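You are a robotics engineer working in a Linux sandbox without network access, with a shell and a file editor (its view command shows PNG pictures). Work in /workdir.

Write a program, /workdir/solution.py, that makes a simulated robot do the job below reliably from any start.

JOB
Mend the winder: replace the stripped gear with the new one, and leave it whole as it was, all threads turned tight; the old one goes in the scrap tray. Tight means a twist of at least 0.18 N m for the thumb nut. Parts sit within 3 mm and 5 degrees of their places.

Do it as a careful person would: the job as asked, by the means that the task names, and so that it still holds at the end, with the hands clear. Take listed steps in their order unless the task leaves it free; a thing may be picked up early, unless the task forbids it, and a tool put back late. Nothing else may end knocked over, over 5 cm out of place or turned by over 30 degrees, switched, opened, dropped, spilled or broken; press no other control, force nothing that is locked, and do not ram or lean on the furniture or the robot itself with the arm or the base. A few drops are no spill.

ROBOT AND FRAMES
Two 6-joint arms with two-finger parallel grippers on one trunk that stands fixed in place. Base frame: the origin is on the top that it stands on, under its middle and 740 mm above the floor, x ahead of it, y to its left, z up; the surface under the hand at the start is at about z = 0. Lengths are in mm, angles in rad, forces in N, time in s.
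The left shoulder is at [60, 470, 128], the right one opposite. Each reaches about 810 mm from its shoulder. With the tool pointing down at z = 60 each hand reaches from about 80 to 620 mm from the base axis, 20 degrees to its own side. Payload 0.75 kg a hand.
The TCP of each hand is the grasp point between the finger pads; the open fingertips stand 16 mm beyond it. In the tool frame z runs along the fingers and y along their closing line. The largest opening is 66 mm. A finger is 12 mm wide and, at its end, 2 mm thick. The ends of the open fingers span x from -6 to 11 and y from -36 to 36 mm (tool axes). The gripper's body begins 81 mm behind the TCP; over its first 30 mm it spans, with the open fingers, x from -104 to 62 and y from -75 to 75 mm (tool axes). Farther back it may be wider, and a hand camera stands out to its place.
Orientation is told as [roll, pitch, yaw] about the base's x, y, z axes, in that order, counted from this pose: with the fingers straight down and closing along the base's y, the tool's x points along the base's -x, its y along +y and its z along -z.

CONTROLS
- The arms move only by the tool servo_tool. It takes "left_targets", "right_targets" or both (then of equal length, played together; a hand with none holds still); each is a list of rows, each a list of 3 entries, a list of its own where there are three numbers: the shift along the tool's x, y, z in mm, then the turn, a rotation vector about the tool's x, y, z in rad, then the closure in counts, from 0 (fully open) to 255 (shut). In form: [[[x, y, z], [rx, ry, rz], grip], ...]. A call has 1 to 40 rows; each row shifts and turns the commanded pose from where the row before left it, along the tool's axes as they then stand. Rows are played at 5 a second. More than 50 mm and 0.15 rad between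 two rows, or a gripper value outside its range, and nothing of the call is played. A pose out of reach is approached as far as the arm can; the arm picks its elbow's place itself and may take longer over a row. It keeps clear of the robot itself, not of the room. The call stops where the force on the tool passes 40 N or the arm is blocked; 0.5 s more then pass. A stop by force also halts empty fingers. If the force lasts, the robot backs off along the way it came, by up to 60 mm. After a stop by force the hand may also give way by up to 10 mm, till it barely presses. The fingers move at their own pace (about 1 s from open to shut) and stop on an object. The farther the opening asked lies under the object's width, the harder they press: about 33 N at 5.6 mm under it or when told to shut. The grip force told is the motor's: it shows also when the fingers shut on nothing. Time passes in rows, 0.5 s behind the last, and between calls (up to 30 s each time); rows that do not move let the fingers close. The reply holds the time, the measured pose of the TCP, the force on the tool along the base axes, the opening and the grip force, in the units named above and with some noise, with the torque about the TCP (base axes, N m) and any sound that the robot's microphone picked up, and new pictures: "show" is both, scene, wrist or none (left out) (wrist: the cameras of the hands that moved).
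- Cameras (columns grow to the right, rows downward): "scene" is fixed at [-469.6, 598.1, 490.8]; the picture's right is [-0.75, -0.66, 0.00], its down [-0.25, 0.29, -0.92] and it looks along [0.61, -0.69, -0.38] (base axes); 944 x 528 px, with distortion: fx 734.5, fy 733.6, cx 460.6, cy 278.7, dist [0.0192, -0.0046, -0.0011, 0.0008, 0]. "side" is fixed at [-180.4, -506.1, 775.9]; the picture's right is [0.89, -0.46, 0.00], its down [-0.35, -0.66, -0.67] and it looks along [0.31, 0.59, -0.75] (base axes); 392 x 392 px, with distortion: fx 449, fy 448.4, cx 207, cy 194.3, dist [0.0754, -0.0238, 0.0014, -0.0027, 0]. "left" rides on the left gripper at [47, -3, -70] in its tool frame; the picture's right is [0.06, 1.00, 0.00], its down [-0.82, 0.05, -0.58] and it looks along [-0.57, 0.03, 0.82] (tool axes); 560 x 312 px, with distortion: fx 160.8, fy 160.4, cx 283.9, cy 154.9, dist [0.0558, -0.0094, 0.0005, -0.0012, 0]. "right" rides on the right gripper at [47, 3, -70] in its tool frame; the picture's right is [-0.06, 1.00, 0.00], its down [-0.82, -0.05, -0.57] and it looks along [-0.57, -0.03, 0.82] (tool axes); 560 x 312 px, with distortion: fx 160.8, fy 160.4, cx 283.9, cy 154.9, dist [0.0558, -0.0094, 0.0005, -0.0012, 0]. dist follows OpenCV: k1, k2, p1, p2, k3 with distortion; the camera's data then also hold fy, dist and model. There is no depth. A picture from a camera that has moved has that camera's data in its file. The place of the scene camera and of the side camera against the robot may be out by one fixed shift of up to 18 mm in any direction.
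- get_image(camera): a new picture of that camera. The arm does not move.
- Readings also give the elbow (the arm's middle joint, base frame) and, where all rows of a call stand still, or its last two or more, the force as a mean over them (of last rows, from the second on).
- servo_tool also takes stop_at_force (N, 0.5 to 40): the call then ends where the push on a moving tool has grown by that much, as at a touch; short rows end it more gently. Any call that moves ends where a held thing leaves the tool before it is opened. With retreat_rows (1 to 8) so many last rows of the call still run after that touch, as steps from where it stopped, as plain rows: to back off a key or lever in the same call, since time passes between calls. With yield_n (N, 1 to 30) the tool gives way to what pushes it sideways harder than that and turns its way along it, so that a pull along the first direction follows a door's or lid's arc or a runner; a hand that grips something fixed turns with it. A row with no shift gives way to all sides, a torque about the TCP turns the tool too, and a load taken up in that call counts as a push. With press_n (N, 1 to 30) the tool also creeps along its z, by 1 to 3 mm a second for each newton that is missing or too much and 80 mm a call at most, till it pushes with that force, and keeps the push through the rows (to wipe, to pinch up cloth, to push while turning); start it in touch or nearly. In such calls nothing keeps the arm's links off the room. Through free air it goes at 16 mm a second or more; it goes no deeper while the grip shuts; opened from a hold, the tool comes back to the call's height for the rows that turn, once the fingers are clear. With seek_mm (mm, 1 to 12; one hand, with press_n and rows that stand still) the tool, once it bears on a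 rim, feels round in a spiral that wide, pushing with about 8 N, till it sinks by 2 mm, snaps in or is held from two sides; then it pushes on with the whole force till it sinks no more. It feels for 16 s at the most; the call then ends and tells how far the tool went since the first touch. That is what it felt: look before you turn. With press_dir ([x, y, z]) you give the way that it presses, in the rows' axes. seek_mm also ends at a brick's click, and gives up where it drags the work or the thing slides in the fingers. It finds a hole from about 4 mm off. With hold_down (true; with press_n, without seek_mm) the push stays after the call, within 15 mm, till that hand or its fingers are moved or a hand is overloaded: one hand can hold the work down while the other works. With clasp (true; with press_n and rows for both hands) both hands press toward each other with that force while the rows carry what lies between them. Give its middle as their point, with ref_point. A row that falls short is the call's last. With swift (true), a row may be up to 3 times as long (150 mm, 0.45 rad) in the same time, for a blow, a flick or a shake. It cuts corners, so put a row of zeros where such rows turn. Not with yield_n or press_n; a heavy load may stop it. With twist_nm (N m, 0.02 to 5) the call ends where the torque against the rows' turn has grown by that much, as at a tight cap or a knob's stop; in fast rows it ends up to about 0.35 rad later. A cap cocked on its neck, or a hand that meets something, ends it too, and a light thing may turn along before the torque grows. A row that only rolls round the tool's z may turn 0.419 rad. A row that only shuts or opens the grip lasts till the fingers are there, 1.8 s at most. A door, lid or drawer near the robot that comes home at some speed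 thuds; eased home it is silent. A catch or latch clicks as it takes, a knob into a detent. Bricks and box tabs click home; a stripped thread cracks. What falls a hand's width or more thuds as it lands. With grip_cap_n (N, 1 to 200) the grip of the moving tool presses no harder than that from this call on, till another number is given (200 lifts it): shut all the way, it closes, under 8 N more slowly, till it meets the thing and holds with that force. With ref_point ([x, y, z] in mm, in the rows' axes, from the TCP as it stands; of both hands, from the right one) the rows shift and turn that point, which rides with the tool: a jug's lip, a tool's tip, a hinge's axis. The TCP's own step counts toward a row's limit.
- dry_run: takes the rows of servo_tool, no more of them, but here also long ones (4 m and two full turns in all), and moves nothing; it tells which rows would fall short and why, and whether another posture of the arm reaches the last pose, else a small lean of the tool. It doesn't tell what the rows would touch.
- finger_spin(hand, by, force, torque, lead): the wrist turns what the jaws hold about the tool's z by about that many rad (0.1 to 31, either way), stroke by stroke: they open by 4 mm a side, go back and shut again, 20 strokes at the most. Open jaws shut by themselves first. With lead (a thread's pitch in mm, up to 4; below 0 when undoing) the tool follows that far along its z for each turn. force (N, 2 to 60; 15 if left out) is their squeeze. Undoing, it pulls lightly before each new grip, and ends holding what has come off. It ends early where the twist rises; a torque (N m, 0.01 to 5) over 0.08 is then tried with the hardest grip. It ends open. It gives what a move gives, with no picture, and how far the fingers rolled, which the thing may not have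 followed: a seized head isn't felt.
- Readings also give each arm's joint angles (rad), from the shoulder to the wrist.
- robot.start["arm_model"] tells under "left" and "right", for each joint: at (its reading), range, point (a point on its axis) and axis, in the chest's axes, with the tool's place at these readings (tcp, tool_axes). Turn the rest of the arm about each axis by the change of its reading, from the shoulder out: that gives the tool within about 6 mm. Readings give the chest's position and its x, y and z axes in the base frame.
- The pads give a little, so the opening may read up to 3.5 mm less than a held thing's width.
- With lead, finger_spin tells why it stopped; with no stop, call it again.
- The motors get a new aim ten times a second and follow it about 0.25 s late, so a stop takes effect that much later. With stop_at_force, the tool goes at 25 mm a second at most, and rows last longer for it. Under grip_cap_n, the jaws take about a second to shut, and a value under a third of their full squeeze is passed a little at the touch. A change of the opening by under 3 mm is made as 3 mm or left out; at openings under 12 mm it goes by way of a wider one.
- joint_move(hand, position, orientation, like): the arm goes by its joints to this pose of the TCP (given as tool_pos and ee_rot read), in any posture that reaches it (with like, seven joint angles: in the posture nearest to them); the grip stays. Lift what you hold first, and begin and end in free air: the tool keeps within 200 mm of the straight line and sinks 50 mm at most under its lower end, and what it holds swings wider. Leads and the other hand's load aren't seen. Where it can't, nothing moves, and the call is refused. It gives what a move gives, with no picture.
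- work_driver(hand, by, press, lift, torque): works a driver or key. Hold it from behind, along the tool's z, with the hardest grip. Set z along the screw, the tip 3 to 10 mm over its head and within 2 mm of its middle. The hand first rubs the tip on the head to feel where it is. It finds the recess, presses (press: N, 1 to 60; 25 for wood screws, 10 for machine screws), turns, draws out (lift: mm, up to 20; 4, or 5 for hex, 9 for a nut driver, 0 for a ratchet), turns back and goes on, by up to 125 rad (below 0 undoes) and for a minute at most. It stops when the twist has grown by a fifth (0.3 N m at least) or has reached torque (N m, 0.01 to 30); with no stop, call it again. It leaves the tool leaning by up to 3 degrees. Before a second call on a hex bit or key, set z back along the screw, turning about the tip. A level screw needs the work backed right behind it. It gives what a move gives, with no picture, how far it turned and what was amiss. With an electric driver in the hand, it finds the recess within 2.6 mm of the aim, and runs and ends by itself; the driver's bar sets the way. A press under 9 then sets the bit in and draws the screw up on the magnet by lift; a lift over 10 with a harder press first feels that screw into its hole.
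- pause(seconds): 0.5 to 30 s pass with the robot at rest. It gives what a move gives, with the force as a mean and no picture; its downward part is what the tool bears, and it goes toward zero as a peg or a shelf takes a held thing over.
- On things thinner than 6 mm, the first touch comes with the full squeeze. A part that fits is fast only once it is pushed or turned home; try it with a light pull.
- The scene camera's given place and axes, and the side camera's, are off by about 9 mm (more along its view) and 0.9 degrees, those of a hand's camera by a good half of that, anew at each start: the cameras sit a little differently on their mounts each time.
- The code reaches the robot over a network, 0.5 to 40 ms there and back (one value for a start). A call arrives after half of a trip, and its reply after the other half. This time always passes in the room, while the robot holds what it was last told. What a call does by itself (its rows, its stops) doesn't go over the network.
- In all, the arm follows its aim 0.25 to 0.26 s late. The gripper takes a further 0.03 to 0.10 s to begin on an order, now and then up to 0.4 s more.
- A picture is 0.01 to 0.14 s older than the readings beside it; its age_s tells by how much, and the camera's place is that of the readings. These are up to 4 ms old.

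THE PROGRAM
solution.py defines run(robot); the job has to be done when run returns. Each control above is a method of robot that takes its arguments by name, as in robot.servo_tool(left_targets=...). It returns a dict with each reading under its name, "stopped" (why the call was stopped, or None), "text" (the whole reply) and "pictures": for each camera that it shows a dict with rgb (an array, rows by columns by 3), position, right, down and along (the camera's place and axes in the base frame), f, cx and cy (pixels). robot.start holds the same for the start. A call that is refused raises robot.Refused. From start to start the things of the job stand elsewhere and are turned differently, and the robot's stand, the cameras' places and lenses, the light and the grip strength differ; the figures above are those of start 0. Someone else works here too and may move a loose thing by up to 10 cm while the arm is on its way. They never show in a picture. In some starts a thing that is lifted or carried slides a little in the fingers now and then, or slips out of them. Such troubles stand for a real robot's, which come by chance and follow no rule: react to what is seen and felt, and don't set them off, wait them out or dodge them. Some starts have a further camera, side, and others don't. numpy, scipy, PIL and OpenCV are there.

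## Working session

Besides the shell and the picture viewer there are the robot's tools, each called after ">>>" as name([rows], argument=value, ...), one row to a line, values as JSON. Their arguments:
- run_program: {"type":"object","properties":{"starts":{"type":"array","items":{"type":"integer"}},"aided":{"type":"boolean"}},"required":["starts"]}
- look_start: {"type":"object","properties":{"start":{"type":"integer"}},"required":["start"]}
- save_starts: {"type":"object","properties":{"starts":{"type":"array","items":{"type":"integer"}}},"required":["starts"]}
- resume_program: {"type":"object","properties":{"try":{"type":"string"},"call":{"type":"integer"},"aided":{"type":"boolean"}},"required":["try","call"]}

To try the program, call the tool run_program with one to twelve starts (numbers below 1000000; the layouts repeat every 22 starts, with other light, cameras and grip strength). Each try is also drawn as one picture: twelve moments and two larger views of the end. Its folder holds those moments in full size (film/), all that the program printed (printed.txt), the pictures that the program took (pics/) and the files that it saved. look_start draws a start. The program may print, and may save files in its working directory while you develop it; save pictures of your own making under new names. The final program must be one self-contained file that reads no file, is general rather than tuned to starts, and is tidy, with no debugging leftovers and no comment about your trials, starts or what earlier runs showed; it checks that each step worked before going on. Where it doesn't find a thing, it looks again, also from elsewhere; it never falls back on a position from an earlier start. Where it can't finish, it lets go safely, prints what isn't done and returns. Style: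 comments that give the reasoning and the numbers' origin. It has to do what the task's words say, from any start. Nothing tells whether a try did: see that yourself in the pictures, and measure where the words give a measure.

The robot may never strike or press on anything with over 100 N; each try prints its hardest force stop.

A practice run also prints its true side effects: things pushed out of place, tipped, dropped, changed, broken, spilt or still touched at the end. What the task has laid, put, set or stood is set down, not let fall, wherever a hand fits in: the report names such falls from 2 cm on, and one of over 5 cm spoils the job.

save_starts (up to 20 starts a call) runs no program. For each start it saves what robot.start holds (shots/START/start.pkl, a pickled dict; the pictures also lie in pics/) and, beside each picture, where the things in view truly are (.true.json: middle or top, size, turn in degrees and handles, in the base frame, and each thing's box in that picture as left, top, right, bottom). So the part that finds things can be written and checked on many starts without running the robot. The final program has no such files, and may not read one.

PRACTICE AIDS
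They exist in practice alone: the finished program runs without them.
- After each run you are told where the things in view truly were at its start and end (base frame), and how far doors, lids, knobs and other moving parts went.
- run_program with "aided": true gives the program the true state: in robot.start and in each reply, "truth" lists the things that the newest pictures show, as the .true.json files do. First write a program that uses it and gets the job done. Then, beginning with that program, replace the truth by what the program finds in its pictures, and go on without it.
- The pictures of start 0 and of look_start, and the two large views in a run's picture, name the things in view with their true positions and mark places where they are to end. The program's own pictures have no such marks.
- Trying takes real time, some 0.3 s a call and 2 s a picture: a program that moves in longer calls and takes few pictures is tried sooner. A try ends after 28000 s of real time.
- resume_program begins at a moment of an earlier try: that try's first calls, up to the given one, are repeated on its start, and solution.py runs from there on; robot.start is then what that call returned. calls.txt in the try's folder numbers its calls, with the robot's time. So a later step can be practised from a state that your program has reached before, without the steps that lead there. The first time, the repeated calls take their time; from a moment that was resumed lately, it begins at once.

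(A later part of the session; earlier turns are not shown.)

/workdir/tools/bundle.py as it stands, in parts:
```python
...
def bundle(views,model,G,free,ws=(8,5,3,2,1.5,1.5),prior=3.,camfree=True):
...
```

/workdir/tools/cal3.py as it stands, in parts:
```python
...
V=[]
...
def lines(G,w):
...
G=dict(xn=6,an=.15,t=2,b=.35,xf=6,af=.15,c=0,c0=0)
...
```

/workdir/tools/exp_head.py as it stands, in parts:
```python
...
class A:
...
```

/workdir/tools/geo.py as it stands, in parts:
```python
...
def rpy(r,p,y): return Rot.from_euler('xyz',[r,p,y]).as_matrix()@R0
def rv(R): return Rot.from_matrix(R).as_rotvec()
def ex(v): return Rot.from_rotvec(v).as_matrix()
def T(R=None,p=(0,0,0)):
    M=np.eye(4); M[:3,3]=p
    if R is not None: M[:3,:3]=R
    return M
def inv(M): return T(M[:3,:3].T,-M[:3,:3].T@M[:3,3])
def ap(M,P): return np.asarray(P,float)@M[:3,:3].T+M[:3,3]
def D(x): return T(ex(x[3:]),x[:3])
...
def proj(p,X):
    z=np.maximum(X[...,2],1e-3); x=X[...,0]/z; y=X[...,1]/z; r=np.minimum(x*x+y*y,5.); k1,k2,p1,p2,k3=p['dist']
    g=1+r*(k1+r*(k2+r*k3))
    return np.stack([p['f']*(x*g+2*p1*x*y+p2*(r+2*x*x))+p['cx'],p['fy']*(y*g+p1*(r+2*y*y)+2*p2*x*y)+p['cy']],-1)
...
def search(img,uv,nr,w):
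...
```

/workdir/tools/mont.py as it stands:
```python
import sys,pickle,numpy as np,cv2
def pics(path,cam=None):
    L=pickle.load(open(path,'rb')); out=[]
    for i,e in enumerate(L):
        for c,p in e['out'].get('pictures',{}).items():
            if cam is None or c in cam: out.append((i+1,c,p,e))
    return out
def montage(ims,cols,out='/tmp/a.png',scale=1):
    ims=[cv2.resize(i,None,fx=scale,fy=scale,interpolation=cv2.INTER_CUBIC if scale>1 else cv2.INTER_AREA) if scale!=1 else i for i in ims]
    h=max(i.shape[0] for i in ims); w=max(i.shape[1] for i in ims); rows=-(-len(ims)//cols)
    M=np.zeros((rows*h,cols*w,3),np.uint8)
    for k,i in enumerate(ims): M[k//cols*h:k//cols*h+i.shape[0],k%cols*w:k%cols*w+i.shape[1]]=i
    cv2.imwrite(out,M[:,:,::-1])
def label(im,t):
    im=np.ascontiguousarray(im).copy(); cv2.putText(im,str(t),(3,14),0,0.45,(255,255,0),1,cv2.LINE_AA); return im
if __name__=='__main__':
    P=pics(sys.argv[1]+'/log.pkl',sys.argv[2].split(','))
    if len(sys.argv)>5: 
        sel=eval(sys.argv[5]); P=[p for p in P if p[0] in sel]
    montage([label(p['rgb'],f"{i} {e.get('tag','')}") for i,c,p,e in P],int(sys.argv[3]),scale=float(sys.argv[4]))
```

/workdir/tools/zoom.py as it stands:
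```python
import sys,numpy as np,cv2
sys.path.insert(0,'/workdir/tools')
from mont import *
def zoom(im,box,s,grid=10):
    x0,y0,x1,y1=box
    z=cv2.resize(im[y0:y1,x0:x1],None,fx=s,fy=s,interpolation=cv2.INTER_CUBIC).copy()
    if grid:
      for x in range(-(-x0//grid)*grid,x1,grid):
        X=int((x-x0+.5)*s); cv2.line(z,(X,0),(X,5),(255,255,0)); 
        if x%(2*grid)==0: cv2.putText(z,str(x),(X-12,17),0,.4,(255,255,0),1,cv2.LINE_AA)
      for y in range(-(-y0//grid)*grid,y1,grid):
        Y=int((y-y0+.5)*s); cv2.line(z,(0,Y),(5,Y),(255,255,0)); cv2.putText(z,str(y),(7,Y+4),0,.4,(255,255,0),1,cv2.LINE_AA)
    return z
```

View /tmp/a.png

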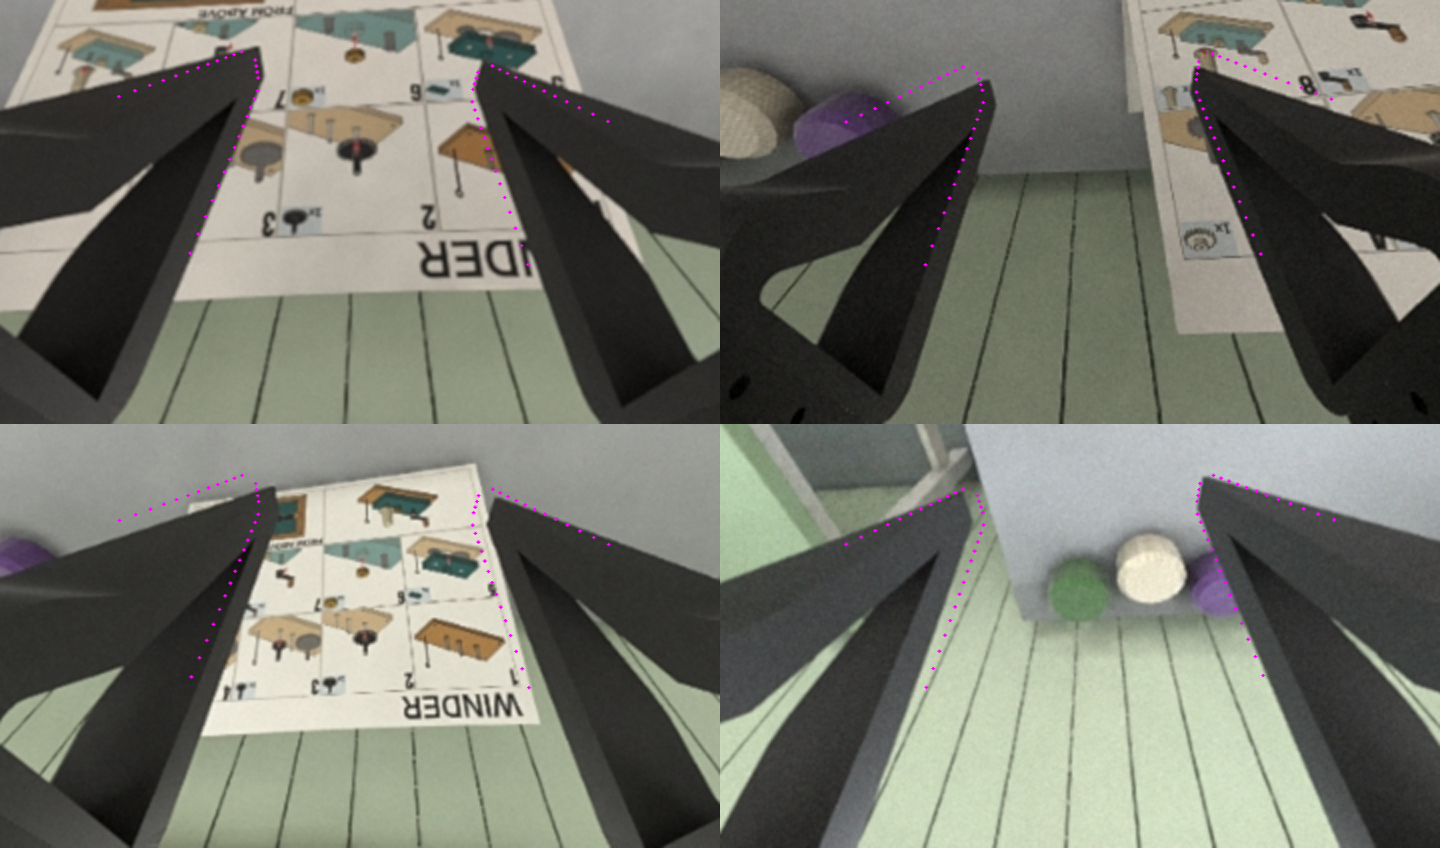

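```bash
cd /workdir; cat > tools/cal4.py <<'EOF'
from cal3 import *
X=np.array([np.r_[v['X0'][:3,3],np.degrees(rv(v['X0'][:3,:3]))] for v in V])
print(X[0::2].mean(0),X[0::2].std(0)); print(X[1::2].mean(0),X[1::2].std(0))
def geo(p,X,G,w):
    Pp,Tn=lines(G,w); Xi=inv(X); uv=proj(p,ap(Xi,Pp)); t=proj(p,ap(Xi,Pp+.1*Tn))-uv; t/=np.linalg.norm(t,axis=1)[:,None]; return Pp,uv,np.c_[-t[:,1],t[:,0]]
for v in V:
    p=v['ims'][0][0]; g=cv2.GaussianBlur(p['rgb'].astype(np.float32).mean(2),(0,0),1.5); g=np.log(g+10)
    Pp,uv,nr=geo(p,v['X0'],G,66); a=np.arange(-9,9.1,1); dd=np.stack(np.meshgrid(a,a,a),-1).reshape(-1,3)
    U=proj(p,ap(inv(v['X0']),Pp[None]-dd[:,None]))
    f=lambda U:g[U[...,1].round().astype(int).clip(0,311),U[...,0].round().astype(int).clip(0,559)]
    sc=np.minimum(np.abs(f(U+2*nr)-f(U-2*nr)),.6).sum(1)
    v['X']=T(None,dd[sc.argmax()])@v['X0']
free=['xn','an','t','b','xf','af','c']
for w in(4,3,3,2,2,1.5,1.5):
    cs=[]
    for v in V:
        c=[]
        for p,op in v['ims']:
            Pp,uv,nr=geo(p,v['X'],G,op); s,g=search(p['rgb'].astype(np.float32),uv,nr,w); c.append((uv+s[:,None]*nr,nr,np.clip(g/30,0,1)*(1 if op>1 else np.tile(np.arange(30)<12,2))))
        cs.append(c)
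    for gn in range(3):
        N=6*len(V)+len(free); H=np.zeros((N,N)); b=np.zeros(N)
        for k,(v,c) in enumerate(zip(V,cs)):
            r=lambda X,G:np.concatenate([((proj(p,ap(inv(X),lines(G,op)[0]))-u)*n).sum(1) for (p,op),(u,n,_) in zip(v['ims'],c)])
            r0=r(v['X'],G); J=np.zeros((len(r0),N))
            for j in range(6):
                d=np.zeros(6); d[j]=1e-2 if j<3 else 1e-4; J[:,6*k+j]=(r(v['X']@D(d),G)-r0)/d[j]
            for j,n in enumerate(free):
                G2=dict(G); G2[n]+=1e-3; J[:,6*len(V)+j]=(r(v['X'],G2)-r0)/1e-3
            wt=np.concatenate([x[2] for x in c])/(1+(r0/(.3*w))**2)**2/.3**2; H+=J.T@(J*wt[:,None]); b+=J.T@(wt*r0); v['res']=r0
            E=inv(v['X0'])@v['X']; e=np.r_[E[:3,3],rv(E[:3,:3])]; pw=np.array([1/9]*3+[1/.006**2]*3); v['e']=e
            H[6*k:6*k+6,6*k:6*k+6]+=np.diag(pw); b[6*k:6*k+6]+=pw*e
        x=-np.linalg.solve(H+1e-6*np.eye(N),b)
        for k,v in enumerate(V): v['X']=v['X']@D(x[6*k:6*k+6])
        for j,n in enumerate(free): G[n]+=x[6*len(V)+j]
print({k:round(float(v),3) for k,v in G.items()})
E=np.array([v['e'] for v in V])*np.r_[1,1,1,57.3,57.3,57.3]; print('L',E[0::2].mean(0),E[0::2].std(0)); print('R',E[1::2].mean(0),E[1::2].std(0))
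print(E[:12]); print(np.round([np.median(np.abs(v['res'])) for v in V],2))
print(np.median([v['res'][:60] for v in V],0).round(2)); print(V[10]['res'].reshape(4,60).round(1)[1:3])
Xt=np.array([v['X'][:3,3] for v in V]); print(Xt[0::2].mean(0),Xt[0::2].std(0),Xt[1::2].mean(0),Xt[1::2].std(0))
EOF
python3 tools/cal4.py | tail -n +8
```

```text
[ 47.334  -2.844 -69.949 -28.086 -26.451  83.614] [0.382 0.17  0.281 0.076 0.058 0.059]
[ 47.214   2.771 -70.17  -26.879 -28.543  90.203] [0.474 0.382 0.491 0.072 0.069 0.054]
{'xn': 8.793, 'an': 0.21, 't': 0.887, 'b': 0.401, 'xf': 1.4, 'af': 0.33, 'c': 0.083, 'c0': 0.0}
L [-0.282  0.645 -1.051 -0.024  0.204 -0.035] [3.571 4.195 5.14  0.329 0.301 0.273]
R [ 0.245 -0.052  0.148  0.01  -0.102  0.131] [2.901 3.316 6.043 0.318 0.324 0.399]
[[ -1.981  -0.736  -3.123   0.131   0.536  -0.064]
 [ -1.15   -4.554 -11.224   0.437  -0.206   0.554]
 [ -0.14    3.519   2.335  -0.394   0.553  -0.187]
 [ -0.968  -2.148 -16.064   0.453  -0.273  -0.251]
 [  0.071   1.392   3.907  -0.274  -0.077  -0.086]
 [  0.563  -7.914   5.339   0.718  -0.615   1.609]
 [ -2.312   4.434   5.136   0.17   -0.073   0.022]
 [  3.928  -1.576   8.429  -0.424   0.527  -0.004]
 [ -1.592   7.334  -0.45    0.228   0.456  -0.134]
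 [  0.623  -1.69   -2.259   0.33   -0.281   0.129]
 [ -5.409  -4.307  -4.363   0.477   0.17    0.193]
 [ -1.82    8.047  -0.902  -0.288  -0.583   0.374]]
[0.09 0.06 0.09 0.06 0.1  0.49 0.15 0.12 0.18 0.06 0.14 0.23 0.13 0.07 0.06 0.13 0.07 0.06 0.04 0.06 0.09 0.07 0.07 0.08 0.05 0.07 0.12 0.04 0.08 0.07 0.06
 0.06 0.08 0.06 0.39 0.12 0.13 0.08 0.11 0.07 0.06 0.06 0.07 0.07 0.27 0.09 0.08 0.07 0.08 0.09 0.07 0.08 0.08 0.08 0.07 0.05 0.07 0.06 0.05 0.09 0.08 0.07
 0.09 0.06 0.05 0.19 0.08 0.24 0.08 0.07 0.13 0.12 0.1  0.07 0.1  0.07 0.2  0.07 0.08 0.07]
[ 0.   -0.02 -0.01 -0.02 -0.01 -0.01  0.02 -0.01  0.    0.    0.01  0.03 -0.01 -0.01 -0.01  0.01 -0.02  0.01 -0.02  0.02  0.01  0.    0.01 -0.02  0.01  0.03
  1.2   0.07 -0.05 -0.04 -0.05 -0.03  0.02 -0.02 -0.01 -0.02  0.01  0.01  0.    0.02  0.02  0.    0.    0.01 -0.01  0.01 -0.02  0.01 -0.02 -0.01 -0.02 -0.01
  0.    0.02  0.    0.   -1.37 -0.06  0.06  0.  ]
[[ 0.4  0.6  0.5  0.5  0.5  0.4  0.2  0.4  0.2  0.1 -0.  -0.1 -1.6  1.8 -1.3 -0.7  1.7  1.5  1.7  1.7  1.7  1.7 -0.7 -0.8  1.7  1.5  1.5  0.3 -0.2 -1.8 -0.9
  -0.9 -0.8 -0.8 -0.8 -0.7 -0.7 -0.6 -0.5 -0.6 -0.5 -0.5  1.9  0.3 -0.5 -1.4 -1.4 -1.4 -1.2 -1.2 -1.3 -1.4 -0.8 -0.9 -0.9 -1.   1.5  0.3 -0.2 -1.8]
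 [-0.5 -0.8 -0.2 -0.3 -0.7 -0.5 -0.4 -0.5 -0.6 -0.6 -0.7 -0.7 -0.1  0.1 -0.2 -0.2 -0.1 -0.3 -0.3 -0.1 -0.4 -0.4 -0.6 -0.7 -0.8 -0.9  0.5  0.   0.   0.   0.
   0.1 -0.1  0.   0.1 -0.1  0.2  0.1  0.2  0.2  0.3  0.2 -0.1  0.  -0.   0.1  0.1  0.1  0.2  0.2  0.4  0.5  0.6  0.7  0.5  0.9 -1.   0.1  0.1  0.1]]
[ 47.393  -3.133 -71.177] [4.159 3.64  5.002] [ 47.157   3.016 -70.018] [3.924 2.908 5.391]
```

```bash
cd /workdir; cat > tools/kin.py <<'EOF'
from geo import *
IDX=[0,1,3,4,5,6]
class Kin:
    def __init__(s,start,h):
        m=start['arm_model'][h]; s.at=np.array(m['at'])[IDX]; s.ax=np.array(m['axis'])[IDX]; s.ax/=np.linalg.norm(s.ax,axis=1)[:,None]
        c=np.array([0,0,128.]); s.pt=np.array(m['point'])[IDX]+c; s.H=T(Rot.from_matrix(np.array(m['tool_axes']).T).as_matrix(),np.array(m['tcp'])+c)
    def fk(s,q):
        M=np.eye(4); A=[];Pt=[]
        for a,p,d in zip(s.ax,s.pt,q-s.at):
            A.append(M[:3,:3]@a); Pt.append(ap(M,p)); R=ex(a*d); M=M@T(R,p-R@p)
        H=M@s.H; A=np.array(A); return H,np.vstack([np.cross(A,H[:3,3]-np.array(Pt)).T,A.T])
    def ik(s,H,q):
        for _ in range(20):
            F,J=s.fk(q); q=q+np.linalg.solve(J,np.r_[H[:3,3]-F[:3,3],rv(H[:3,:3]@F[:3,:3].T)])
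        return q
EOF
cat > tools/an1.py <<'EOF'
from kin import *
import pickle
st=pickle.load(open('shots/5/start.pkl','rb')); K=Kin(st,'left'); L=pickle.load(open('runs/003_start5/log.pkl','rb'))
np.set_printoptions(precision=1,linewidth=200,formatter={'float':lambda x:'%6.1f'%x})
qp=None
for i,e in enumerate(L[:-1]):
    o=e['out']; q=np.array(o['left_joint angles'])[IDX]; H=T(rpy(*o['left_ee_rot']),o['left_tool_pos']); F,J=K.fk(q)
    qm=K.ik(H,q); qc=K.ik(T(e['cR'],e['cp']),q); tau=J.T@np.r_[np.array(o['left_ft_force'])/1000,o['left_ft_torque']]
    print('%2d'%(i+1),'fk%4.1f'%np.linalg.norm(F[:3,3]-H[:3,3]),'e',(qc-qm)*1000,'dq',(qm-(qm if qp is None else qp))*1000,'tau',tau); qp=qm
EOF
python3 tools/an1.py
```

```text
 1 fk 0.4 e [   2.7   12.0  -20.6    1.7   -1.7    5.2] dq [   0.0    0.0    0.0    0.0    0.0    0.0] tau [  -0.2    1.6    4.8   -0.0    3.5   -0.1]
 2 fk 0.3 e [   2.0    9.1  -15.9    1.2   -2.7    4.4] dq [   0.7    2.9   -4.8    0.5    1.0    0.9] tau [  -0.4    1.6    4.8   -0.1    3.5   -0.1]
 3 fk 0.2 e [   1.5    8.3  -14.0    2.2   -3.3    4.2] dq [   0.4    0.8   -1.9   -0.9    0.6    0.1] tau [  -0.8    0.9    4.1   -0.3    3.2   -0.1]
 4 fk 0.4 e [  -3.0  -27.8    4.3    6.5   -6.6   -0.2] dq [   4.5  -13.8  389.4   -4.4 -354.4    4.2] tau [  -0.7   -0.3   -5.0   -0.3   -3.2   -0.0]
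 5 fk 0.3 e [  -5.4  -26.1    2.4    6.5   -6.3   -2.7] dq [   0.2   -0.2   -0.1    0.0    0.3    0.2] tau [  -0.2    0.1   -4.2   -0.0   -2.9   -0.0]
 6 fk 0.3 e [  -7.2  -23.4   -1.3    5.7   -3.5   -4.4] dq [  -0.4   -1.2    1.7    0.8   -2.3   -0.4] tau [   0.6   -0.1   -2.8    0.3   -1.8   -0.0]
 7 fk 0.4 e [  -8.0  -21.7   -3.4    5.6   -3.2   -7.2] dq [  -1.4   -0.2   -0.0    0.0    0.3    0.6] tau [   0.4    1.3   -1.0    0.3   -1.3   -0.0]
 8 fk 0.3 e [  -7.6  -20.4   -4.8    5.7   -3.1   -6.8] dq [  -2.6    0.2   -0.6   -0.1    0.4   -2.6] tau [   0.3    1.3    1.1    0.3    0.1    0.1]
 9 fk 0.1 e [  -6.7  -18.9   -4.1    6.8   -2.6   -5.0] dq [  -3.1    0.0   -2.8   -1.1    0.0   -4.0] tau [   0.4    2.4    3.0    0.3    0.8    0.1]
10 fk 0.3 e [  -5.7  -16.7   -4.5    5.5   -1.7   -4.0] dq [  -3.1   -0.7   -1.7    1.2   -0.3   -3.2] tau [   0.3    2.3    3.1    0.3    1.0    0.1]
11 fk 0.6 e [  -3.2  -18.8   -0.9    5.5   -3.2   -1.5] dq [  -0.3    0.6   -1.5   -0.0    0.9   -0.3] tau [  -0.0    1.2    0.8    0.1   -0.0   -0.0]
12 fk 0.5 e [  -1.5  -20.0    1.3    6.4   -3.8    0.2] dq [   0.4   -0.3   -0.2   -0.9    0.1    0.5] tau [  -0.3    1.2    0.0   -0.1   -0.6   -0.0]
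13 fk 0.5 e [   0.4  -21.6    3.9    6.4   -4.8    2.1] dq [   0.3    0.1   -0.5    0.0    0.4    0.3] tau [  -0.5    0.6   -0.9   -0.2   -0.8   -0.0]
14 fk 0.6 e [   0.1  -23.3    6.0    6.4   -5.1    2.8] dq [   2.5    0.2    0.0    0.0   -0.2    1.5] tau [  -0.5   -0.2   -2.6   -0.2   -1.6   -0.0]
15 fk 0.2 e [   0.5  -23.2    5.1    5.5   -4.8    3.2] dq [   1.8   -1.6    2.9    0.9   -0.9    1.8] tau [  -0.2   -0.9   -4.7   -0.1   -2.7   -0.0]
16 fk 0.5 e [  -1.3  -23.9    5.7    6.2   -4.3    0.4] dq [   4.0   -0.8    1.4   -0.8   -1.0    5.0] tau [  -0.2   -0.5   -3.9   -0.1   -2.5   -0.0]
17 fk 0.7 e [  -2.1  -25.8    5.3    5.8   -3.3   -0.4] dq [  -0.2   -1.2    4.7    0.5   -2.2   -0.2] tau [  -0.3   -0.4   -4.6   -0.2   -3.0   -0.0]
18 fk 0.5 e [  -3.2  -29.8    8.4    5.7   -6.8   -1.4] dq [  -0.0    0.9    1.1    0.1    2.4   -0.0] tau [   0.3   -0.8   -5.1    0.2   -3.1   -0.0]
19 fk 0.4 e [  -5.1  -29.9    6.6    6.5   -6.8   -3.3] dq [   0.8   -3.1    6.0   -0.8   -1.1    0.9] tau [   0.2   -0.9   -5.4    0.2   -3.2    0.1]
20 fk 0.4 e [  -6.0  -32.6   10.3    6.5   -7.8   -4.3] dq [  -0.1   -0.3    0.4   -0.0   -0.1   -0.1] tau [   0.3   -0.9   -5.1    0.2   -3.1    0.0]
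21 fk 0.6 e [  -7.0  -29.8    5.3    6.5   -5.6   -5.3] dq [  -0.1   -5.9    9.2   -0.0   -3.3   -0.1] tau [   0.5   -0.7   -5.3    0.3   -3.2    0.0]
22 fk 0.5 e [  -7.6  -31.7    7.2    6.5   -5.6   -5.9] dq [  -0.4   -1.2    2.3   -0.0   -1.1   -0.4] tau [   0.6   -0.5   -5.0    0.4   -3.1    0.0]
23 fk 0.2 e [  -6.2  -28.4    3.7    6.5   -5.4   -4.5] dq [  -0.3   -0.2   -0.7   -0.0    0.9   -0.3] tau [  -0.0    0.5   -2.5    0.0   -1.9    0.0]
24 fk 0.1 e [  -4.7  -25.6    0.2    6.6   -4.8   -3.0] dq [  -0.4    0.3   -0.7   -0.0    0.4   -0.4] tau [   0.5    0.6   -2.5    0.3   -1.9    0.0]
25 fk 0.3 e [  -3.1  -21.7   -4.4    5.7   -2.2   -1.4] dq [  -0.5   -0.8    0.4    0.8   -1.4   -0.6] tau [  -0.2    1.6    0.6   -0.1   -0.4   -0.0]
26 fk 0.4 e [  -2.2  -17.9   -6.8    6.6   -0.9   -1.5] dq [   0.1   -0.7   -1.8   -0.9   -0.2    1.2] tau [   0.1    2.1    3.1    0.1    1.0   -0.0]
27 fk 0.4 e [  -0.8  -13.7   -9.8    5.8   -0.3    0.9] dq [  -0.3   -1.1   -1.2    0.8    0.5   -1.4] tau [   0.2    1.9    3.0    0.1    1.1   -0.0]
28 fk 0.1 e [  -2.1  -11.8   -8.7    5.4   -0.2   -0.4] dq [   2.4    1.2   -5.4    0.4    1.0    2.3] tau [  -0.2    2.2    3.6    0.0    1.3   -0.0]
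29 fk 0.5 e [  -2.8  -11.2   -8.7    6.4    4.2   -1.1] dq [   0.7   -0.7   -3.1   -1.0   -1.1    0.7] tau [  -0.1    2.2    3.8    0.0    1.4    0.0]
30 fk 0.8 e [  -2.7  -11.0  -11.4    6.4    6.6   -1.0] dq [  -0.1   -0.4   -0.5   -0.0    0.9   -0.1] tau [   0.1    2.1    3.8    0.1    1.3   -0.0]
31 fk 0.6 e [  -3.0  -10.3  -11.7    6.4    6.2   -1.3] dq [   0.3   -0.9   -2.8    0.0    3.7    0.3] tau [  -0.3    2.0    3.6   -0.1    1.3    0.0]
32 fk 0.6 e [  -3.1  -11.3  -10.3    6.4    5.8   -1.4] dq [   0.1    0.9   -4.6    0.0    3.7    0.1] tau [  -0.4    1.9    3.5   -0.2    1.3   -0.0]
33 fk 0.6 e [  -3.6  -12.0   -9.3    6.3    5.5   -1.9] dq [   0.5    0.6   -4.2    0.0    3.6    0.5] tau [   0.3    1.8    3.5    0.2    1.3   -0.0]
34 fk 1.0 e [  -2.7  -10.7  -11.5    6.4    6.4   -0.9] dq [  -1.0   -1.4   -1.0   -0.0    2.5   -1.0] tau [   0.2    2.3    3.5    0.1    1.1    0.0]
35 fk 0.9 e [  -2.7  -10.5   -7.7    6.4    2.4   -0.9] dq [   0.0   -0.0   -0.6    0.0    0.7   -0.0] tau [   0.3    1.1    1.5    0.1    0.5   -0.0]
36 fk 0.9 e [  -2.6  -10.9   -3.5    6.4   -1.4   -0.8] dq [  -0.1    0.4   -0.9   -0.0    0.5   -0.1] tau [  -0.0    0.6    0.5   -0.0    0.2   -0.0]
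37 fk 0.9 e [  -3.1  -10.8   -0.0    7.3   -4.6   -1.4] dq [   0.5    0.0   -0.3   -0.9   -0.1    0.6] tau [   0.0    0.2   -0.3    0.0   -0.0   -0.0]
38 fk 0.5 e [  -4.2  -10.7    2.6    7.8   -3.7   -2.5] dq [   1.1    0.1    0.5   -0.5   -4.2    1.1] tau [   0.1   -1.3   -3.6    0.1   -1.6    0.0]
39 fk 0.6 e [  -3.1  -10.6    4.4    6.0   -6.5   -1.4] dq [  -1.1    0.0    1.3    1.8   -0.5   -1.2] tau [  -0.1   -1.4   -3.9   -0.0   -1.8   -0.0]
40 fk 0.6 e [  -3.4  -10.7    6.3    6.9   -5.6   -1.8] dq [   0.3    0.3    1.3   -1.0   -4.2    0.4] tau [   0.2   -1.6   -3.5    0.1   -1.4   -0.0]
41 fk 0.6 e [   1.4    8.4   -8.6    6.2   -1.5    3.3] dq [  37.9  128.5 -163.5    0.8   26.7   37.7] tau [  -0.6    1.6    5.7   -0.2    3.5   -0.0]
42 fk 0.3 e [  -6.8  -25.7   11.8    7.9  -10.3   -6.0] dq [-106.7 -282.9  442.7   -1.8 -137.2 -105.7] tau [   0.3    0.0   -4.3    0.2   -2.6    0.0]
43 fk 0.2 e [  -6.3   -5.1   10.7    7.2  -12.0   -6.1] dq [  -0.5   -0.1   78.5    0.7  -96.2   -0.0] tau [   0.2   -1.2   -3.4    0.1   -1.3    0.0]
44 fk 0.2 e [  -2.4  -22.2   10.9    7.8  -10.5   -2.4] dq [ 174.7   -3.6   25.0   -0.5   -6.2  174.9] tau [  -0.2    0.1   -3.5   -0.1   -2.3   -0.0]
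45 fk 0.5 e [   0.2    1.2    9.9    8.4   -4.2   -1.3] dq [ 109.2   -1.0  151.3   -0.5 -179.0  110.5] tau [  -0.3   -2.0   -2.2   -0.1   -0.1    0.0]
46 fk 0.4 e [  -0.7    4.7   -7.4   10.3   -7.7   -3.4] dq [  24.5  142.0 -101.6   -1.9  -23.2   25.6] tau [  -0.3    1.0    4.5   -0.1    2.9   -0.0]
47 fk 0.3 e [   0.0    0.4   -5.5   10.5    0.9   -1.5] dq [  22.6  126.9 -253.0   -0.2  120.0   21.6] tau [  -0.2    1.2    5.1    0.0    2.8   -0.0]
48 fk 0.2 e [  -6.1  -20.7  -18.9    9.0    4.7   -6.0] dq [ -17.2 -206.9  -13.4    1.5  251.0  -18.5] tau [   0.5    2.3    1.6    0.3   -0.5    0.0]
49 fk 0.3 e [  -1.9   10.4  -12.9    8.2    8.5   -2.3] dq [-245.9   75.9 -146.8    0.7   30.1 -245.4] tau [   0.4    1.4    4.9    0.2    2.5    0.0]
50 fk 0.5 e [   1.0    9.2  -12.3    5.5    7.8   -1.3] dq [  -2.9    1.2   -0.6    2.7    0.7   -1.0] tau [   0.1    0.6    2.8   -0.0    1.5    0.0]
51 fk 0.2 e [  -1.8    5.0   -6.8    4.9    0.8   -5.1] dq [   3.1    4.5   -5.7   -0.5    7.5 -1565.8] tau [   1.0    1.3    4.6    0.4    2.4    0.0]
52 fk 0.3 e [  -5.4  -21.2    3.5    7.3   -2.7   -6.0] dq [-129.7 -247.3  428.1   -2.5 -161.4 -132.2] tau [   0.4   -0.2   -4.5    0.4   -2.5    0.0]
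```

```bash
cd /workdir
cat > tools/exp_head.py <<'EOF'
import numpy as np, pickle, time, cv2
from scipy.spatial.transform import Rotation as Rot
np.set_printoptions(precision=2, suppress=True, linewidth=200)
R0=np.diag([-1.,1,-1])
def rpy(r,p,y): return Rot.from_euler('xyz',[r,p,y]).as_matrix()@R0
def rv(R): return Rot.from_matrix(R).as_rotvec()
def ex(v): return Rot.from_rotvec(v).as_matrix()
def T(R=None,p=(0,0,0)):
    M=np.eye(4); M[:3,3]=p
    if R is not None: M[:3,:3]=R
    return M
def inv(M): return T(M[:3,:3].T,-M[:3,:3].T@M[:3,3])
def ap(M,P): return np.asarray(P,float)@M[:3,:3].T+M[:3,3]
EOF
sed -n '2,$p' tools/kin.py >> tools/exp_head.py; cat >> tools/exp_head.py <<'EOF'
LOG=[]
class A:
    def __init__(s,robot,h):
        s.r=robot; s.h=h; s.last=robot.start; s.g=0; s.K=Kin(robot.start,h); s.read(robot.start); s.cmd=s.H.copy()
        s.band=np.array([[-5,3],[-25,10],[-11,9],[-6,6],[-7,7],[-5,4]])/1000
    def read(s,o):
        s.last=o; s.H=T(rpy(*o[s.h+'_ee_rot']),o[s.h+'_tool_pos']); s.q=s.K.ik(s.H,np.array(o[s.h+'_joint angles'])[IDX])
    def call(s,name,tag='',**k):
        o=getattr(s.r,name)(**k)
        if s.h+'_tool_pos' in o: s.read(o)
        LOG.append(dict(name=name,tag=tag,args=k,out=o,cmd=s.cmd.copy(),h=s.h,band=s.band.copy()))
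        for l in o['text'].split('\n'):
            if not l.startswith(('t:','left','right','chest','taken')): print('     >',l[:400])
        return o
    def play(s,qs,show='none',tag='',hold=0,**k):
        rows=[]
        for q in qs:
            H=s.K.fk(q)[0]; d=inv(s.cmd)@H; rows.append([d[:3,3].tolist(),rv(d[:3,:3]).tolist(),s.g]); s.cmd=H
        rows+=[[[0,0,0],[0,0,0],s.g]]*hold
        return s.call('servo_tool',tag=tag,**{s.h+'_targets':rows},show=show,**k)
    def go(s,H,step=25,astep=.1,hold=1,**k):
        H0=s.K.fk(s.q)[0]; w=rv(H0[:3,:3].T@H[:3,:3]); d=H[:3,3]-H0[:3,3]; n=max(1,int(np.ceil(max(np.linalg.norm(d)/step,np.linalg.norm(w)/astep))))
        qs=[s.q]
        for f in np.arange(1,n+1)/n: qs.append(s.K.ik(T(H0[:3,:3]@ex(w*f),H0[:3,3]+d*f),qs[-1]))
        qs=np.array(qs); dq=np.diff(qs,axis=0); mid=s.band.mean(1); half=(s.band[:,1]-s.band[:,0])/2
        sg=np.sign(dq)*(np.abs(dq)*n>.0008); q0=s.q
        s.play([qs[0]+mid+.8*half*sg[0]]+list(qs[1:]+mid+half*sg),hold=hold,**k)
        e=qs[-1]+mid+half*sg[-1]-s.q; mv=s.q-q0
        for j in range(6):
            if sg[-1,j]:
                i=int(sg[-1,j]>0); s.band[j,i]+=.8*(e[j]-s.band[j,i])
        print(len(LOG),k.get('tag',''),'want',dq.sum(0)*1000,'qerr',(s.q-qs[-1])*1000,'perr',s.H[:3,3]-H[:3,3],'band',(s.band*1000).round().astype(int).tolist())
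    def pic(s,cam=None,tag=''):
        return s.call('get_image',tag=tag,camera=cam or s.h)
def truth(o,name):
    return [x for x in o['truth'] if x['name']==name][0]
def run(robot):
    LOG.append(dict(name='start',tag='',out=robot.start))
    try: main(robot)
    finally: pickle.dump(LOG,open('log.pkl','wb'))
EOF
cat tools/exp_head.py > solution.py; cat >> solution.py <<'EOF'
def main(robot):
    a=A(robot,'left')
    c=np.array(truth(robot.start,'thumb nut')['centre']); c[2]=0
    P=lambda x,y,z,yaw=0,r=0,p=0:T(rpy(r,p,yaw),c+[x,y,z])
    a.go(T(rpy(0,0,0),[c[0],a.H[1,3],330]))
    a.go(P(0,20,280),show='wrist')
    rng=np.random.default_rng(1)
    for k,d in enumerate([(0,0,30),(30,0,0),(-30,0,0),(0,30,0),(0,-30,0),(0,0,-12)]):
        a.g=[0,50,100,150,200,240][k]
        a.go(P(10+d[0],20+d[1],195+d[2]))
        a.go(P(10,20,195),step=10); a.go(P(10,20,195)); a.go(P(10,20,195),show='wrist',tag='rep')
    a.g=0
    for x,y,z,yaw in[(20,60,150,0),(20,140,150,0),(0,60,160,.8),(0,60,160,1.45),(0,30,190,.7),(0,30,190,-.7),(0,30,190,-1.5),(0,60,150,-1.5),(0,-40,200,0),(0,-110,210,0),(-40,0,200,0),(40,0,220,0)]:
        a.go(P(x,y,z,yaw)); a.go(P(x,y,z,yaw),show='wrist',tag='var')
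    print(robot.dry_run(left_targets=[[[0,0,1],[0,0,0],0]]))
    a.go(P(0,100,200)); a.pic('scene')
EOF

```

```text
(no output)
```

>>> run_program(starts=[5,13,7], aided=true)

```text
start 5: the program ran to its end; ended at 79 s after 53 calls; force stops 0; side effects: none; picture: runs/004_start5/film.png
truly, at the start (base frame, mm): drive gear middle [235.0, 160.0, 47.0], turned -90.0 degrees; cone gear middle [235.0, 55.0, 44.0], turned -90.0 degrees; new gear middle [307.0, -101.0, 11.0], turned -74.0 degrees; gear cover middle [235.0, 115.0, 37.0], turned -90.0 degrees; thumb nut middle [235.0, 100.0, 65.0], turned -90.0 degrees; crank middle [235.0, 181.0, 88.0], turned -90.0 degrees; yarn cone middle [235.0, 55.0, 99.0], turned -90.0 degrees; winder scrap top [230.0, 390.0, 4.0], turned -90.0 degrees; scrap tray middle [230.0, 390.0, 11.0], turned -90.0 degrees; leaflet middle [535.0, 228.0, 133.0], turned -79.0 degrees; yarn cake middle [565.0, -405.0, 30.0], turned -180.0 degrees; yarn cake middle [600.0, -510.0, 30.0], turned -180.0 degrees
truly, at the end (base frame, mm): drive gear middle [235.0, 160.0, 47.0], turned -90.0 degrees; cone gear middle [235.0, 55.0, 44.0], turned -90.0 degrees; new gear middle [307.0, -101.0, 11.0], turned -74.0 degrees; gear cover middle [235.0, 115.0, 37.0], turned -90.0 degrees; thumb nut middle [235.0, 100.0, 65.0], turned -90.0 degrees; crank middle [235.0, 181.0, 88.0], turned -90.0 degrees; yarn cone middle [235.0, 55.0, 99.0], turned -90.0 degrees; winder scrap top [230.0, 390.0, 4.0], turned -90.0 degrees; scrap tray middle [230.0, 390.0, 11.0], turned -90.0 degrees; leaflet middle [535.0, 228.0, 133.0], turned -79.0 degrees; yarn cake middle [565.0, -405.0, 30.0], turned -180.0 degrees; yarn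 cake middle [600.0, -510.0, 30.0], turned -180.0 degrees
and [[-3, 2], [-32, -1], [-3, 6], [4, 10], [-5, -2], [-6, -3]]
49 var want [  0.85   2.58  -7.09   2.98  -3.97 -13.35] qerr [ 2.35 -3.18  5.52  2.82 -1.31 -0.84] perr [-1.8  0.6 -0.4] band [[-3, 0], [-32, 2], [-8, 6], [4, 7], [-4, -2], [-5, -3]]
50  want [-178.84  121.91 -235.09   -2.89  112.28 -175.57] qerr [-3.03  2.93 -6.85 -2.43  0.17 -7.16] perr [ 2.3 -0.4  0.8] band [[0, 0], [-32, -1], [-2, 6], [6, 7], [-4, -2], [0, -3]]
51 var want [ 3.03 -2.93  6.85  2.43 -0.17  7.16] qerr [-0.07  3.47 -4.96 -2.74  2.21 -3.2 ] perr [ 0.9 -0.4  0. ] band [[0, 0], [-35, -1], [-2, 10], [6, 9], [-4, -2], [0, -1]]
{'stopped': None, 'text': 'every row is in reach', 'every row is in reach': '', 'truth': [{'name': 'drive gear', 'centre': [235.0, 160.0, 47.0], 'size': [68.0, 68.0, 58.0], 'yaw': -90.0, 'tilt': 0, 'foot_top_z': [18.0, 76.0]}, {'name': 'cone gear', 'centre': [235.0, 55.0, 44.0], 'size': [38.0, 38.0, 52.0], 'yaw': -90.0, 'tilt': 0, 'foot_top_z': [18.0, 70.0]}, {'name': 'new gear', 'centre': [307.0, -101.0, 11.0], 'size': [48.0, 48.0, 22.0], 'yaw': -74.0, 'tilt': 0, 'foot_top_z': [0.0, 22.0]}, {'name': 'gear cover', 'centre': [235.0, 115.0, 37.0], 'size': [178.0, 88.0, 42.0], 'yaw': -90.0, 'tilt': 0, 'foot_top_z': [16.0, 59.0]}, {'name': 'thumb nut', 'centre': [235.0, 100.0, 65.0], 'size': [27.0, 26.0, 12.0], 'yaw': -90.0, 'tilt': 0, 'foot_top_z': [59.0, 71.0]}, {'name': 'crank', 'centre': [235.0, 181.0, 88.0], 'size': [66.0, 24.0, 47.0], 'yaw': -90.0, 'tilt': 0, 'foot_top_z': [64.0, 111.0]}, {'name': 'yarn cone', 'centre': [235.0, 55.0, 99.0], 'size': [54.0, 54.0, 81.0], 'yaw': -90.0, 'tilt': 0, 'foot_top_z': [58.0, 139.0]}, {'name': 'winder scrap', 'top': [230.0, 390.0, 4.0], 'size': [114.0, 94.0], 'yaw': -90.0}, {'name':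 'leaflet', 'centre': [535.0, 228.0, 133.0], 'size': [420.0, 193.0, 265.0], 'yaw': -79.0, 'tilt': 0, 'foot_top_z': [0.0, 265.0]}, {'name': 'scrap tray', 'centre': [230.0, 390.0, 11.0], 'size': [120.0, 100.0, 22.0], 'yaw': -90.0, 'tilt': 0, 'foot_top_z': [0.0, 22.0]}, {'name': 'yarn cake', 'centre': [565.0, -405.0, 30.0], 'size': [94.0, 94.0, 60.0], 'yaw': -180.0, 'tilt': 0, 'foot_top_z': [0.0, 60.0]}, {'name': 'yarn cake', 'centre': [600.0, -510.0, 30.0], 'size': [94.0, 94.0, 60.0], 'yaw': -180.0, 'tilt': 0, 'foot_top_z': [0.0, 60.0]}], 'pictures': {}}
52  want [ -48.69 -358.84  518.14    2.73 -159.98  -45.67] qerr [  5.35 -16.64  11.46  -1.75   0.5    3.54] perr [-3.3  2.6  1.9] band [[-5, 0], [-22, -1], [-2, 1], [6, 11], [-5, -2], [-3, -1]]

start 13: the program crashed; ended at 70 s after 45 calls; force stops 0; side effects: none; picture: runs/004_start13/film.png
truly, at the start (base frame, mm): drive gear middle [135.0, 60.0, 47.0], turned -90.0 degrees; cone gear middle [135.0, -45.0, 44.0], turned -90.0 degrees; new gear middle [239.0, -108.0, 11.0], turned -31.0 degrees; gear cover middle [135.0, 15.0, 37.0], turned -90.0 degrees; thumb nut middle [135.0, 0.0, 65.0], turned -90.0 degrees; crank middle [135.0, 81.0, 88.0], turned -90.0 degrees; yarn cone middle [135.0, -45.0, 99.0], turned -90.0 degrees; winder scrap top [130.0, 290.0, 4.0], turned -90.0 degrees; leaflet middle [344.0, 176.0, 133.0], turned -95.0 degrees; scrap tray middle [130.0, 290.0, 11.0], turned -90.0 degrees; yarn cake middle [500.0, -400.0, 30.0], turned 180.0 degrees
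truly, at the end (base frame, mm): drive gear middle [135.0, 60.0, 47.0], turned -90.0 degrees; cone gear middle [135.0, -45.0, 44.0], turned -90.0 degrees; new gear middle [239.0, -108.0, 11.0], turned -31.0 degrees; gear cover middle [135.0, 15.0, 37.0], turned -90.0 degrees; thumb nut middle [135.0, 0.0, 65.0], turned -90.0 degrees; crank middle [135.0, 81.0, 88.0], turned -90.0 degrees; yarn cone middle [135.0, -45.0, 99.0], turned -90.0 degrees; winder scrap top [130.0, 290.0, 4.0], turned -90.0 degrees; leaflet middle [344.0, 176.0, 133.0], turned -95.0 degrees; scrap tray middle [130.0, 290.0, 11.0], turned -90.0 degrees; yarn cake middle [500.0, -400.0, 30.0], turned 180.0 degrees
], [-27, 9], [-10, 4], [12, 10], [-2, 3], [-7, -5]]
39 var want [ 2.17 -1.37 -0.97 -3.46  1.33  3.25] qerr [ -2.77   1.3  -15.6    3.58  13.9   -3.79] perr [ 0.6 -0.4  4.1] band [[-5, -1], [-28, 9], [3, 4], [9, 10], [-2, -8], [-7, -2]]
40  want [   2.91   -1.43   15.8    -4.18  -13.78 -796.06] qerr [-0.41  0.25 -7.03  1.99  6.99 -5.44] perr [-0.2 -0.1  2. ] band [[-5, -1], [-28, 9], [3, 9], [7, 10], [-8, -8], [-3, -2]]
41 var want [ 0.41 -0.25  7.03 -1.99 -6.99  5.44] qerr [-0.02  0.55  1.85 -2.18 -0.6   1.03] perr [ 0.4  0.3 -0.8] band [[-5, -1], [-28, 9], [3, 8], [9, 10], [-8, -8], [-3, -3]]
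42  want [ -12.07  -87.43  258.62    2.17 -172.98  -13.1 ] qerr [ 1.3  -2.13 -1.74 -2.02  3.66  4.68] perr [-0.2  0.3  1.4] band [[-6, -1], [-26, 9], [3, 9], [9, 12], [-11, -8], [-7, -3]]
43 var want [-1.3   2.13  1.74  2.02 -3.66 -4.68] qerr [-3.34 -1.46  1.04  2.03  0.63  2.27] perr [0.9 0.6 0.3] band [[-3, -1], [-26, 10], [3, 8], [9, 10], [-11, -8], [-9, -3]]
44  want [  38.01  400.39 -801.47   -1.13  400.17 1532.54] qerr [-1.25  9.66 -4.7   2.45  5.54 -9.77] perr [ 0.2 -0.2 -3.6] band [[-3, 0], [-26, 3], [6, 8], [7, 10], [-11, -13], [-9, 5]]
45 var want [ 1.25 -9.66  4.7  -2.45 -5.54  9.77] qerr [ 3.18  9.93 -6.54 -4.33  5.09  4.31] perr [-0.7 -0.7 -3.2] band [[-3, -3], [-34, 3], [6, 13], [10, 10], [-15, -13], [-9, 2]]
Traceback (most recent call last):
  File "solution.py", line 66, in run
    try: main(robot)
         ~~~~^^^^^^^
  File "solution.py", line 81, in main
    a.go(P(x,y,z,yaw)); a.go(P(x,y,z,yaw),show='wrist',tag='var')
    ~~~~^^^^^^^^^^^^^^
  File "solution.py", line 54, in go
    s.play([qs[0]+mid+.8*half*sg[0]]+list(qs[1:]+mid+half*sg),hold=hold,**k)
    ~~~~~~^^^^^^^^^^^^^^^^^^^^^^^^^^^^^^^^^^^^^^^^^^^^^^^^^^^^^^^^^^^^^^^^^^
  File "solution.py", line 47, in play
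    return s.call('servo_tool',tag=tag,**{s.h+'_targets':rows},show=show,**k)
           ~~~~~~^^^^^^^^^^^^^^^^^^^^^^^^^^^^^^^^^^^^^^^^^^^^^^^^^^^^^^^^^^^^
  File "solution.py", line 36, in call
    o=getattr(s.r,name)(**k)
Refused: row 3 steps farther than a row can; nothing moved

start 7: the program ran to its end; ended at 79 s after 53 calls; force stops 0; side effects: none; picture: runs/004_start7/film.png
truly, at the start (base frame, mm): drive gear middle [285.0, 260.0, 47.0], turned -90.0 degrees; cone gear middle [285.0, 155.0, 44.0], turned -90.0 degrees; new gear middle [294.0, -12.0, 11.0], turned -66.0 degrees; gear cover middle [285.0, 215.0, 37.0], turned -90.0 degrees; thumb nut middle [285.0, 200.0, 65.0], turned -90.0 degrees; crank middle [285.0, 281.0, 88.0], turned -90.0 degrees; yarn cone middle [285.0, 155.0, 99.0], turned -90.0 degrees; winder scrap top [280.0, 490.0, 4.0], turned -90.0 degrees; scrap tray middle [280.0, 490.0, 11.0], turned -90.0 degrees; leaflet middle [573.0, 222.0, 133.0], turned -79.0 degrees
truly, at the end (base frame, mm): drive gear middle [285.0, 260.0, 47.0], turned -90.0 degrees; cone gear middle [285.0, 155.0, 44.0], turned -90.0 degrees; new gear middle [294.0, -12.0, 11.0], turned -66.0 degrees; gear cover middle [285.0, 215.0, 37.0], turned -90.0 degrees; thumb nut middle [285.0, 200.0, 65.0], turned -90.0 degrees; crank middle [285.0, 281.0, 88.0], turned -90.0 degrees; yarn cone middle [285.0, 155.0, 99.0], turned -90.0 degrees; winder scrap top [280.0, 490.0, 4.0], turned -90.0 degrees; scrap tray middle [280.0, 490.0, 11.0], turned -90.0 degrees; leaflet middle [573.0, 222.0, 133.0], turned -79.0 degrees
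 0.44 -10.99   1.88   9.34  -1.6 ] qerr [ 3.99  1.24 -9.49 -2.59  6.73  1.88] perr [-0.8 -1.1  2.3] band [[-7, 0], [-25, 6], [-4, 8], [3, 7], [-5, -1], [-5, -3]]
48  want [ -70.1  -388.03  541.54    2.57 -151.94  -68.09] qerr [ 0.65  5.36 -2.89  0.   -2.48  7.65] perr [ 0.7 -1.4 -0.9] band [[-8, 0], [-30, 6], [-4, 11], [3, 7], [-3, -1], [-11, -3]]
49 var want [-0.65 -5.36  2.89 -0.    2.48 -7.65] qerr [ 1.78 -0.    1.01 -1.66 -2.14  1.96] perr [-0.1 -0.3 -0.3] band [[-8, 0], [-30, 6], [-4, 10], [3, 7], [-3, 1], [-13, -3]]
50  want [-177.09  163.71 -261.03    1.56   98.55 -177.21] qerr [-3.18  1.72  3.49  0.72 -3.1  -3.2 ] perr [ 0.8  0.7 -1.7] band [[-5, 0], [-30, 4], [-7, 10], [3, 6], [-3, 3], [-10, -3]]
51 var want [ 3.18 -1.72 -3.49 -0.72  3.1   3.2 ] qerr [-1.68  0.19 -2.24  1.42  3.45 -1.7 ] perr [0.1 0.4 0.6] band [[-5, 1], [-30, 4], [-5, 10], [3, 6], [-3, 1], [-10, -2]]
{'stopped': None, 'text': 'every row is in reach', 'every row is in reach': '', 'truth': [{'name': 'drive gear', 'centre': [285.0, 260.0, 47.0], 'size': [68.0, 68.0, 58.0], 'yaw': -90.0, 'tilt': 0, 'foot_top_z': [18.0, 76.0]}, {'name': 'cone gear', 'centre': [285.0, 155.0, 44.0], 'size': [38.0, 38.0, 52.0], 'yaw': -90.0, 'tilt': 0, 'foot_top_z': [18.0, 70.0]}, {'name': 'new gear', 'centre': [294.0, -12.0, 11.0], 'size': [48.0, 48.0, 22.0], 'yaw': -66.0, 'tilt': 0, 'foot_top_z': [0.0, 22.0]}, {'name': 'gear cover', 'centre': [285.0, 215.0, 37.0], 'size': [178.0, 88.0, 42.0], 'yaw': -90.0, 'tilt': 0, 'foot_top_z': [16.0, 59.0]}, {'name': 'thumb nut', 'centre': [285.0, 200.0, 65.0], 'size': [27.0, 26.0, 12.0], 'yaw': -90.0, 'tilt': 0, 'foot_top_z': [59.0, 71.0]}, {'name': 'crank', 'centre': [285.0, 281.0, 88.0], 'size': [66.0, 24.0, 47.0], 'yaw': -90.0, 'tilt': 0, 'foot_top_z': [64.0, 111.0]}, {'name':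 'yarn cone', 'centre': [285.0, 155.0, 99.0], 'size': [54.0, 54.0, 81.0], 'yaw': -90.0, 'tilt': 0, 'foot_top_z': [58.0, 139.0]}, {'name': 'winder scrap', 'top': [280.0, 490.0, 4.0], 'size': [114.0, 94.0], 'yaw': -90.0}, {'name': 'leaflet', 'centre': [573.0, 222.0, 133.0], 'size': [420.0, 193.0, 265.0], 'yaw': -79.0, 'tilt': 0, 'foot_top_z': [0.0, 265.0]}, {'name': 'scrap tray', 'centre': [280.0, 490.0, 11.0], 'size': [120.0, 100.0, 22.0], 'yaw': -90.0, 'tilt': 0, 'foot_top_z': [0.0, 22.0]}], 'pictures': {}}
52  want [-145.98 -311.84  413.48   -1.5  -102.96 -146.02] qerr [-3.12 -9.31  3.75  1.01 -1.44 -4.24] perr [-0.6  1.3  1.5] band [[-3, 1], [-22, 4], [-5, 7], [3, 6], [-2, 1], [-7, -2]]
```

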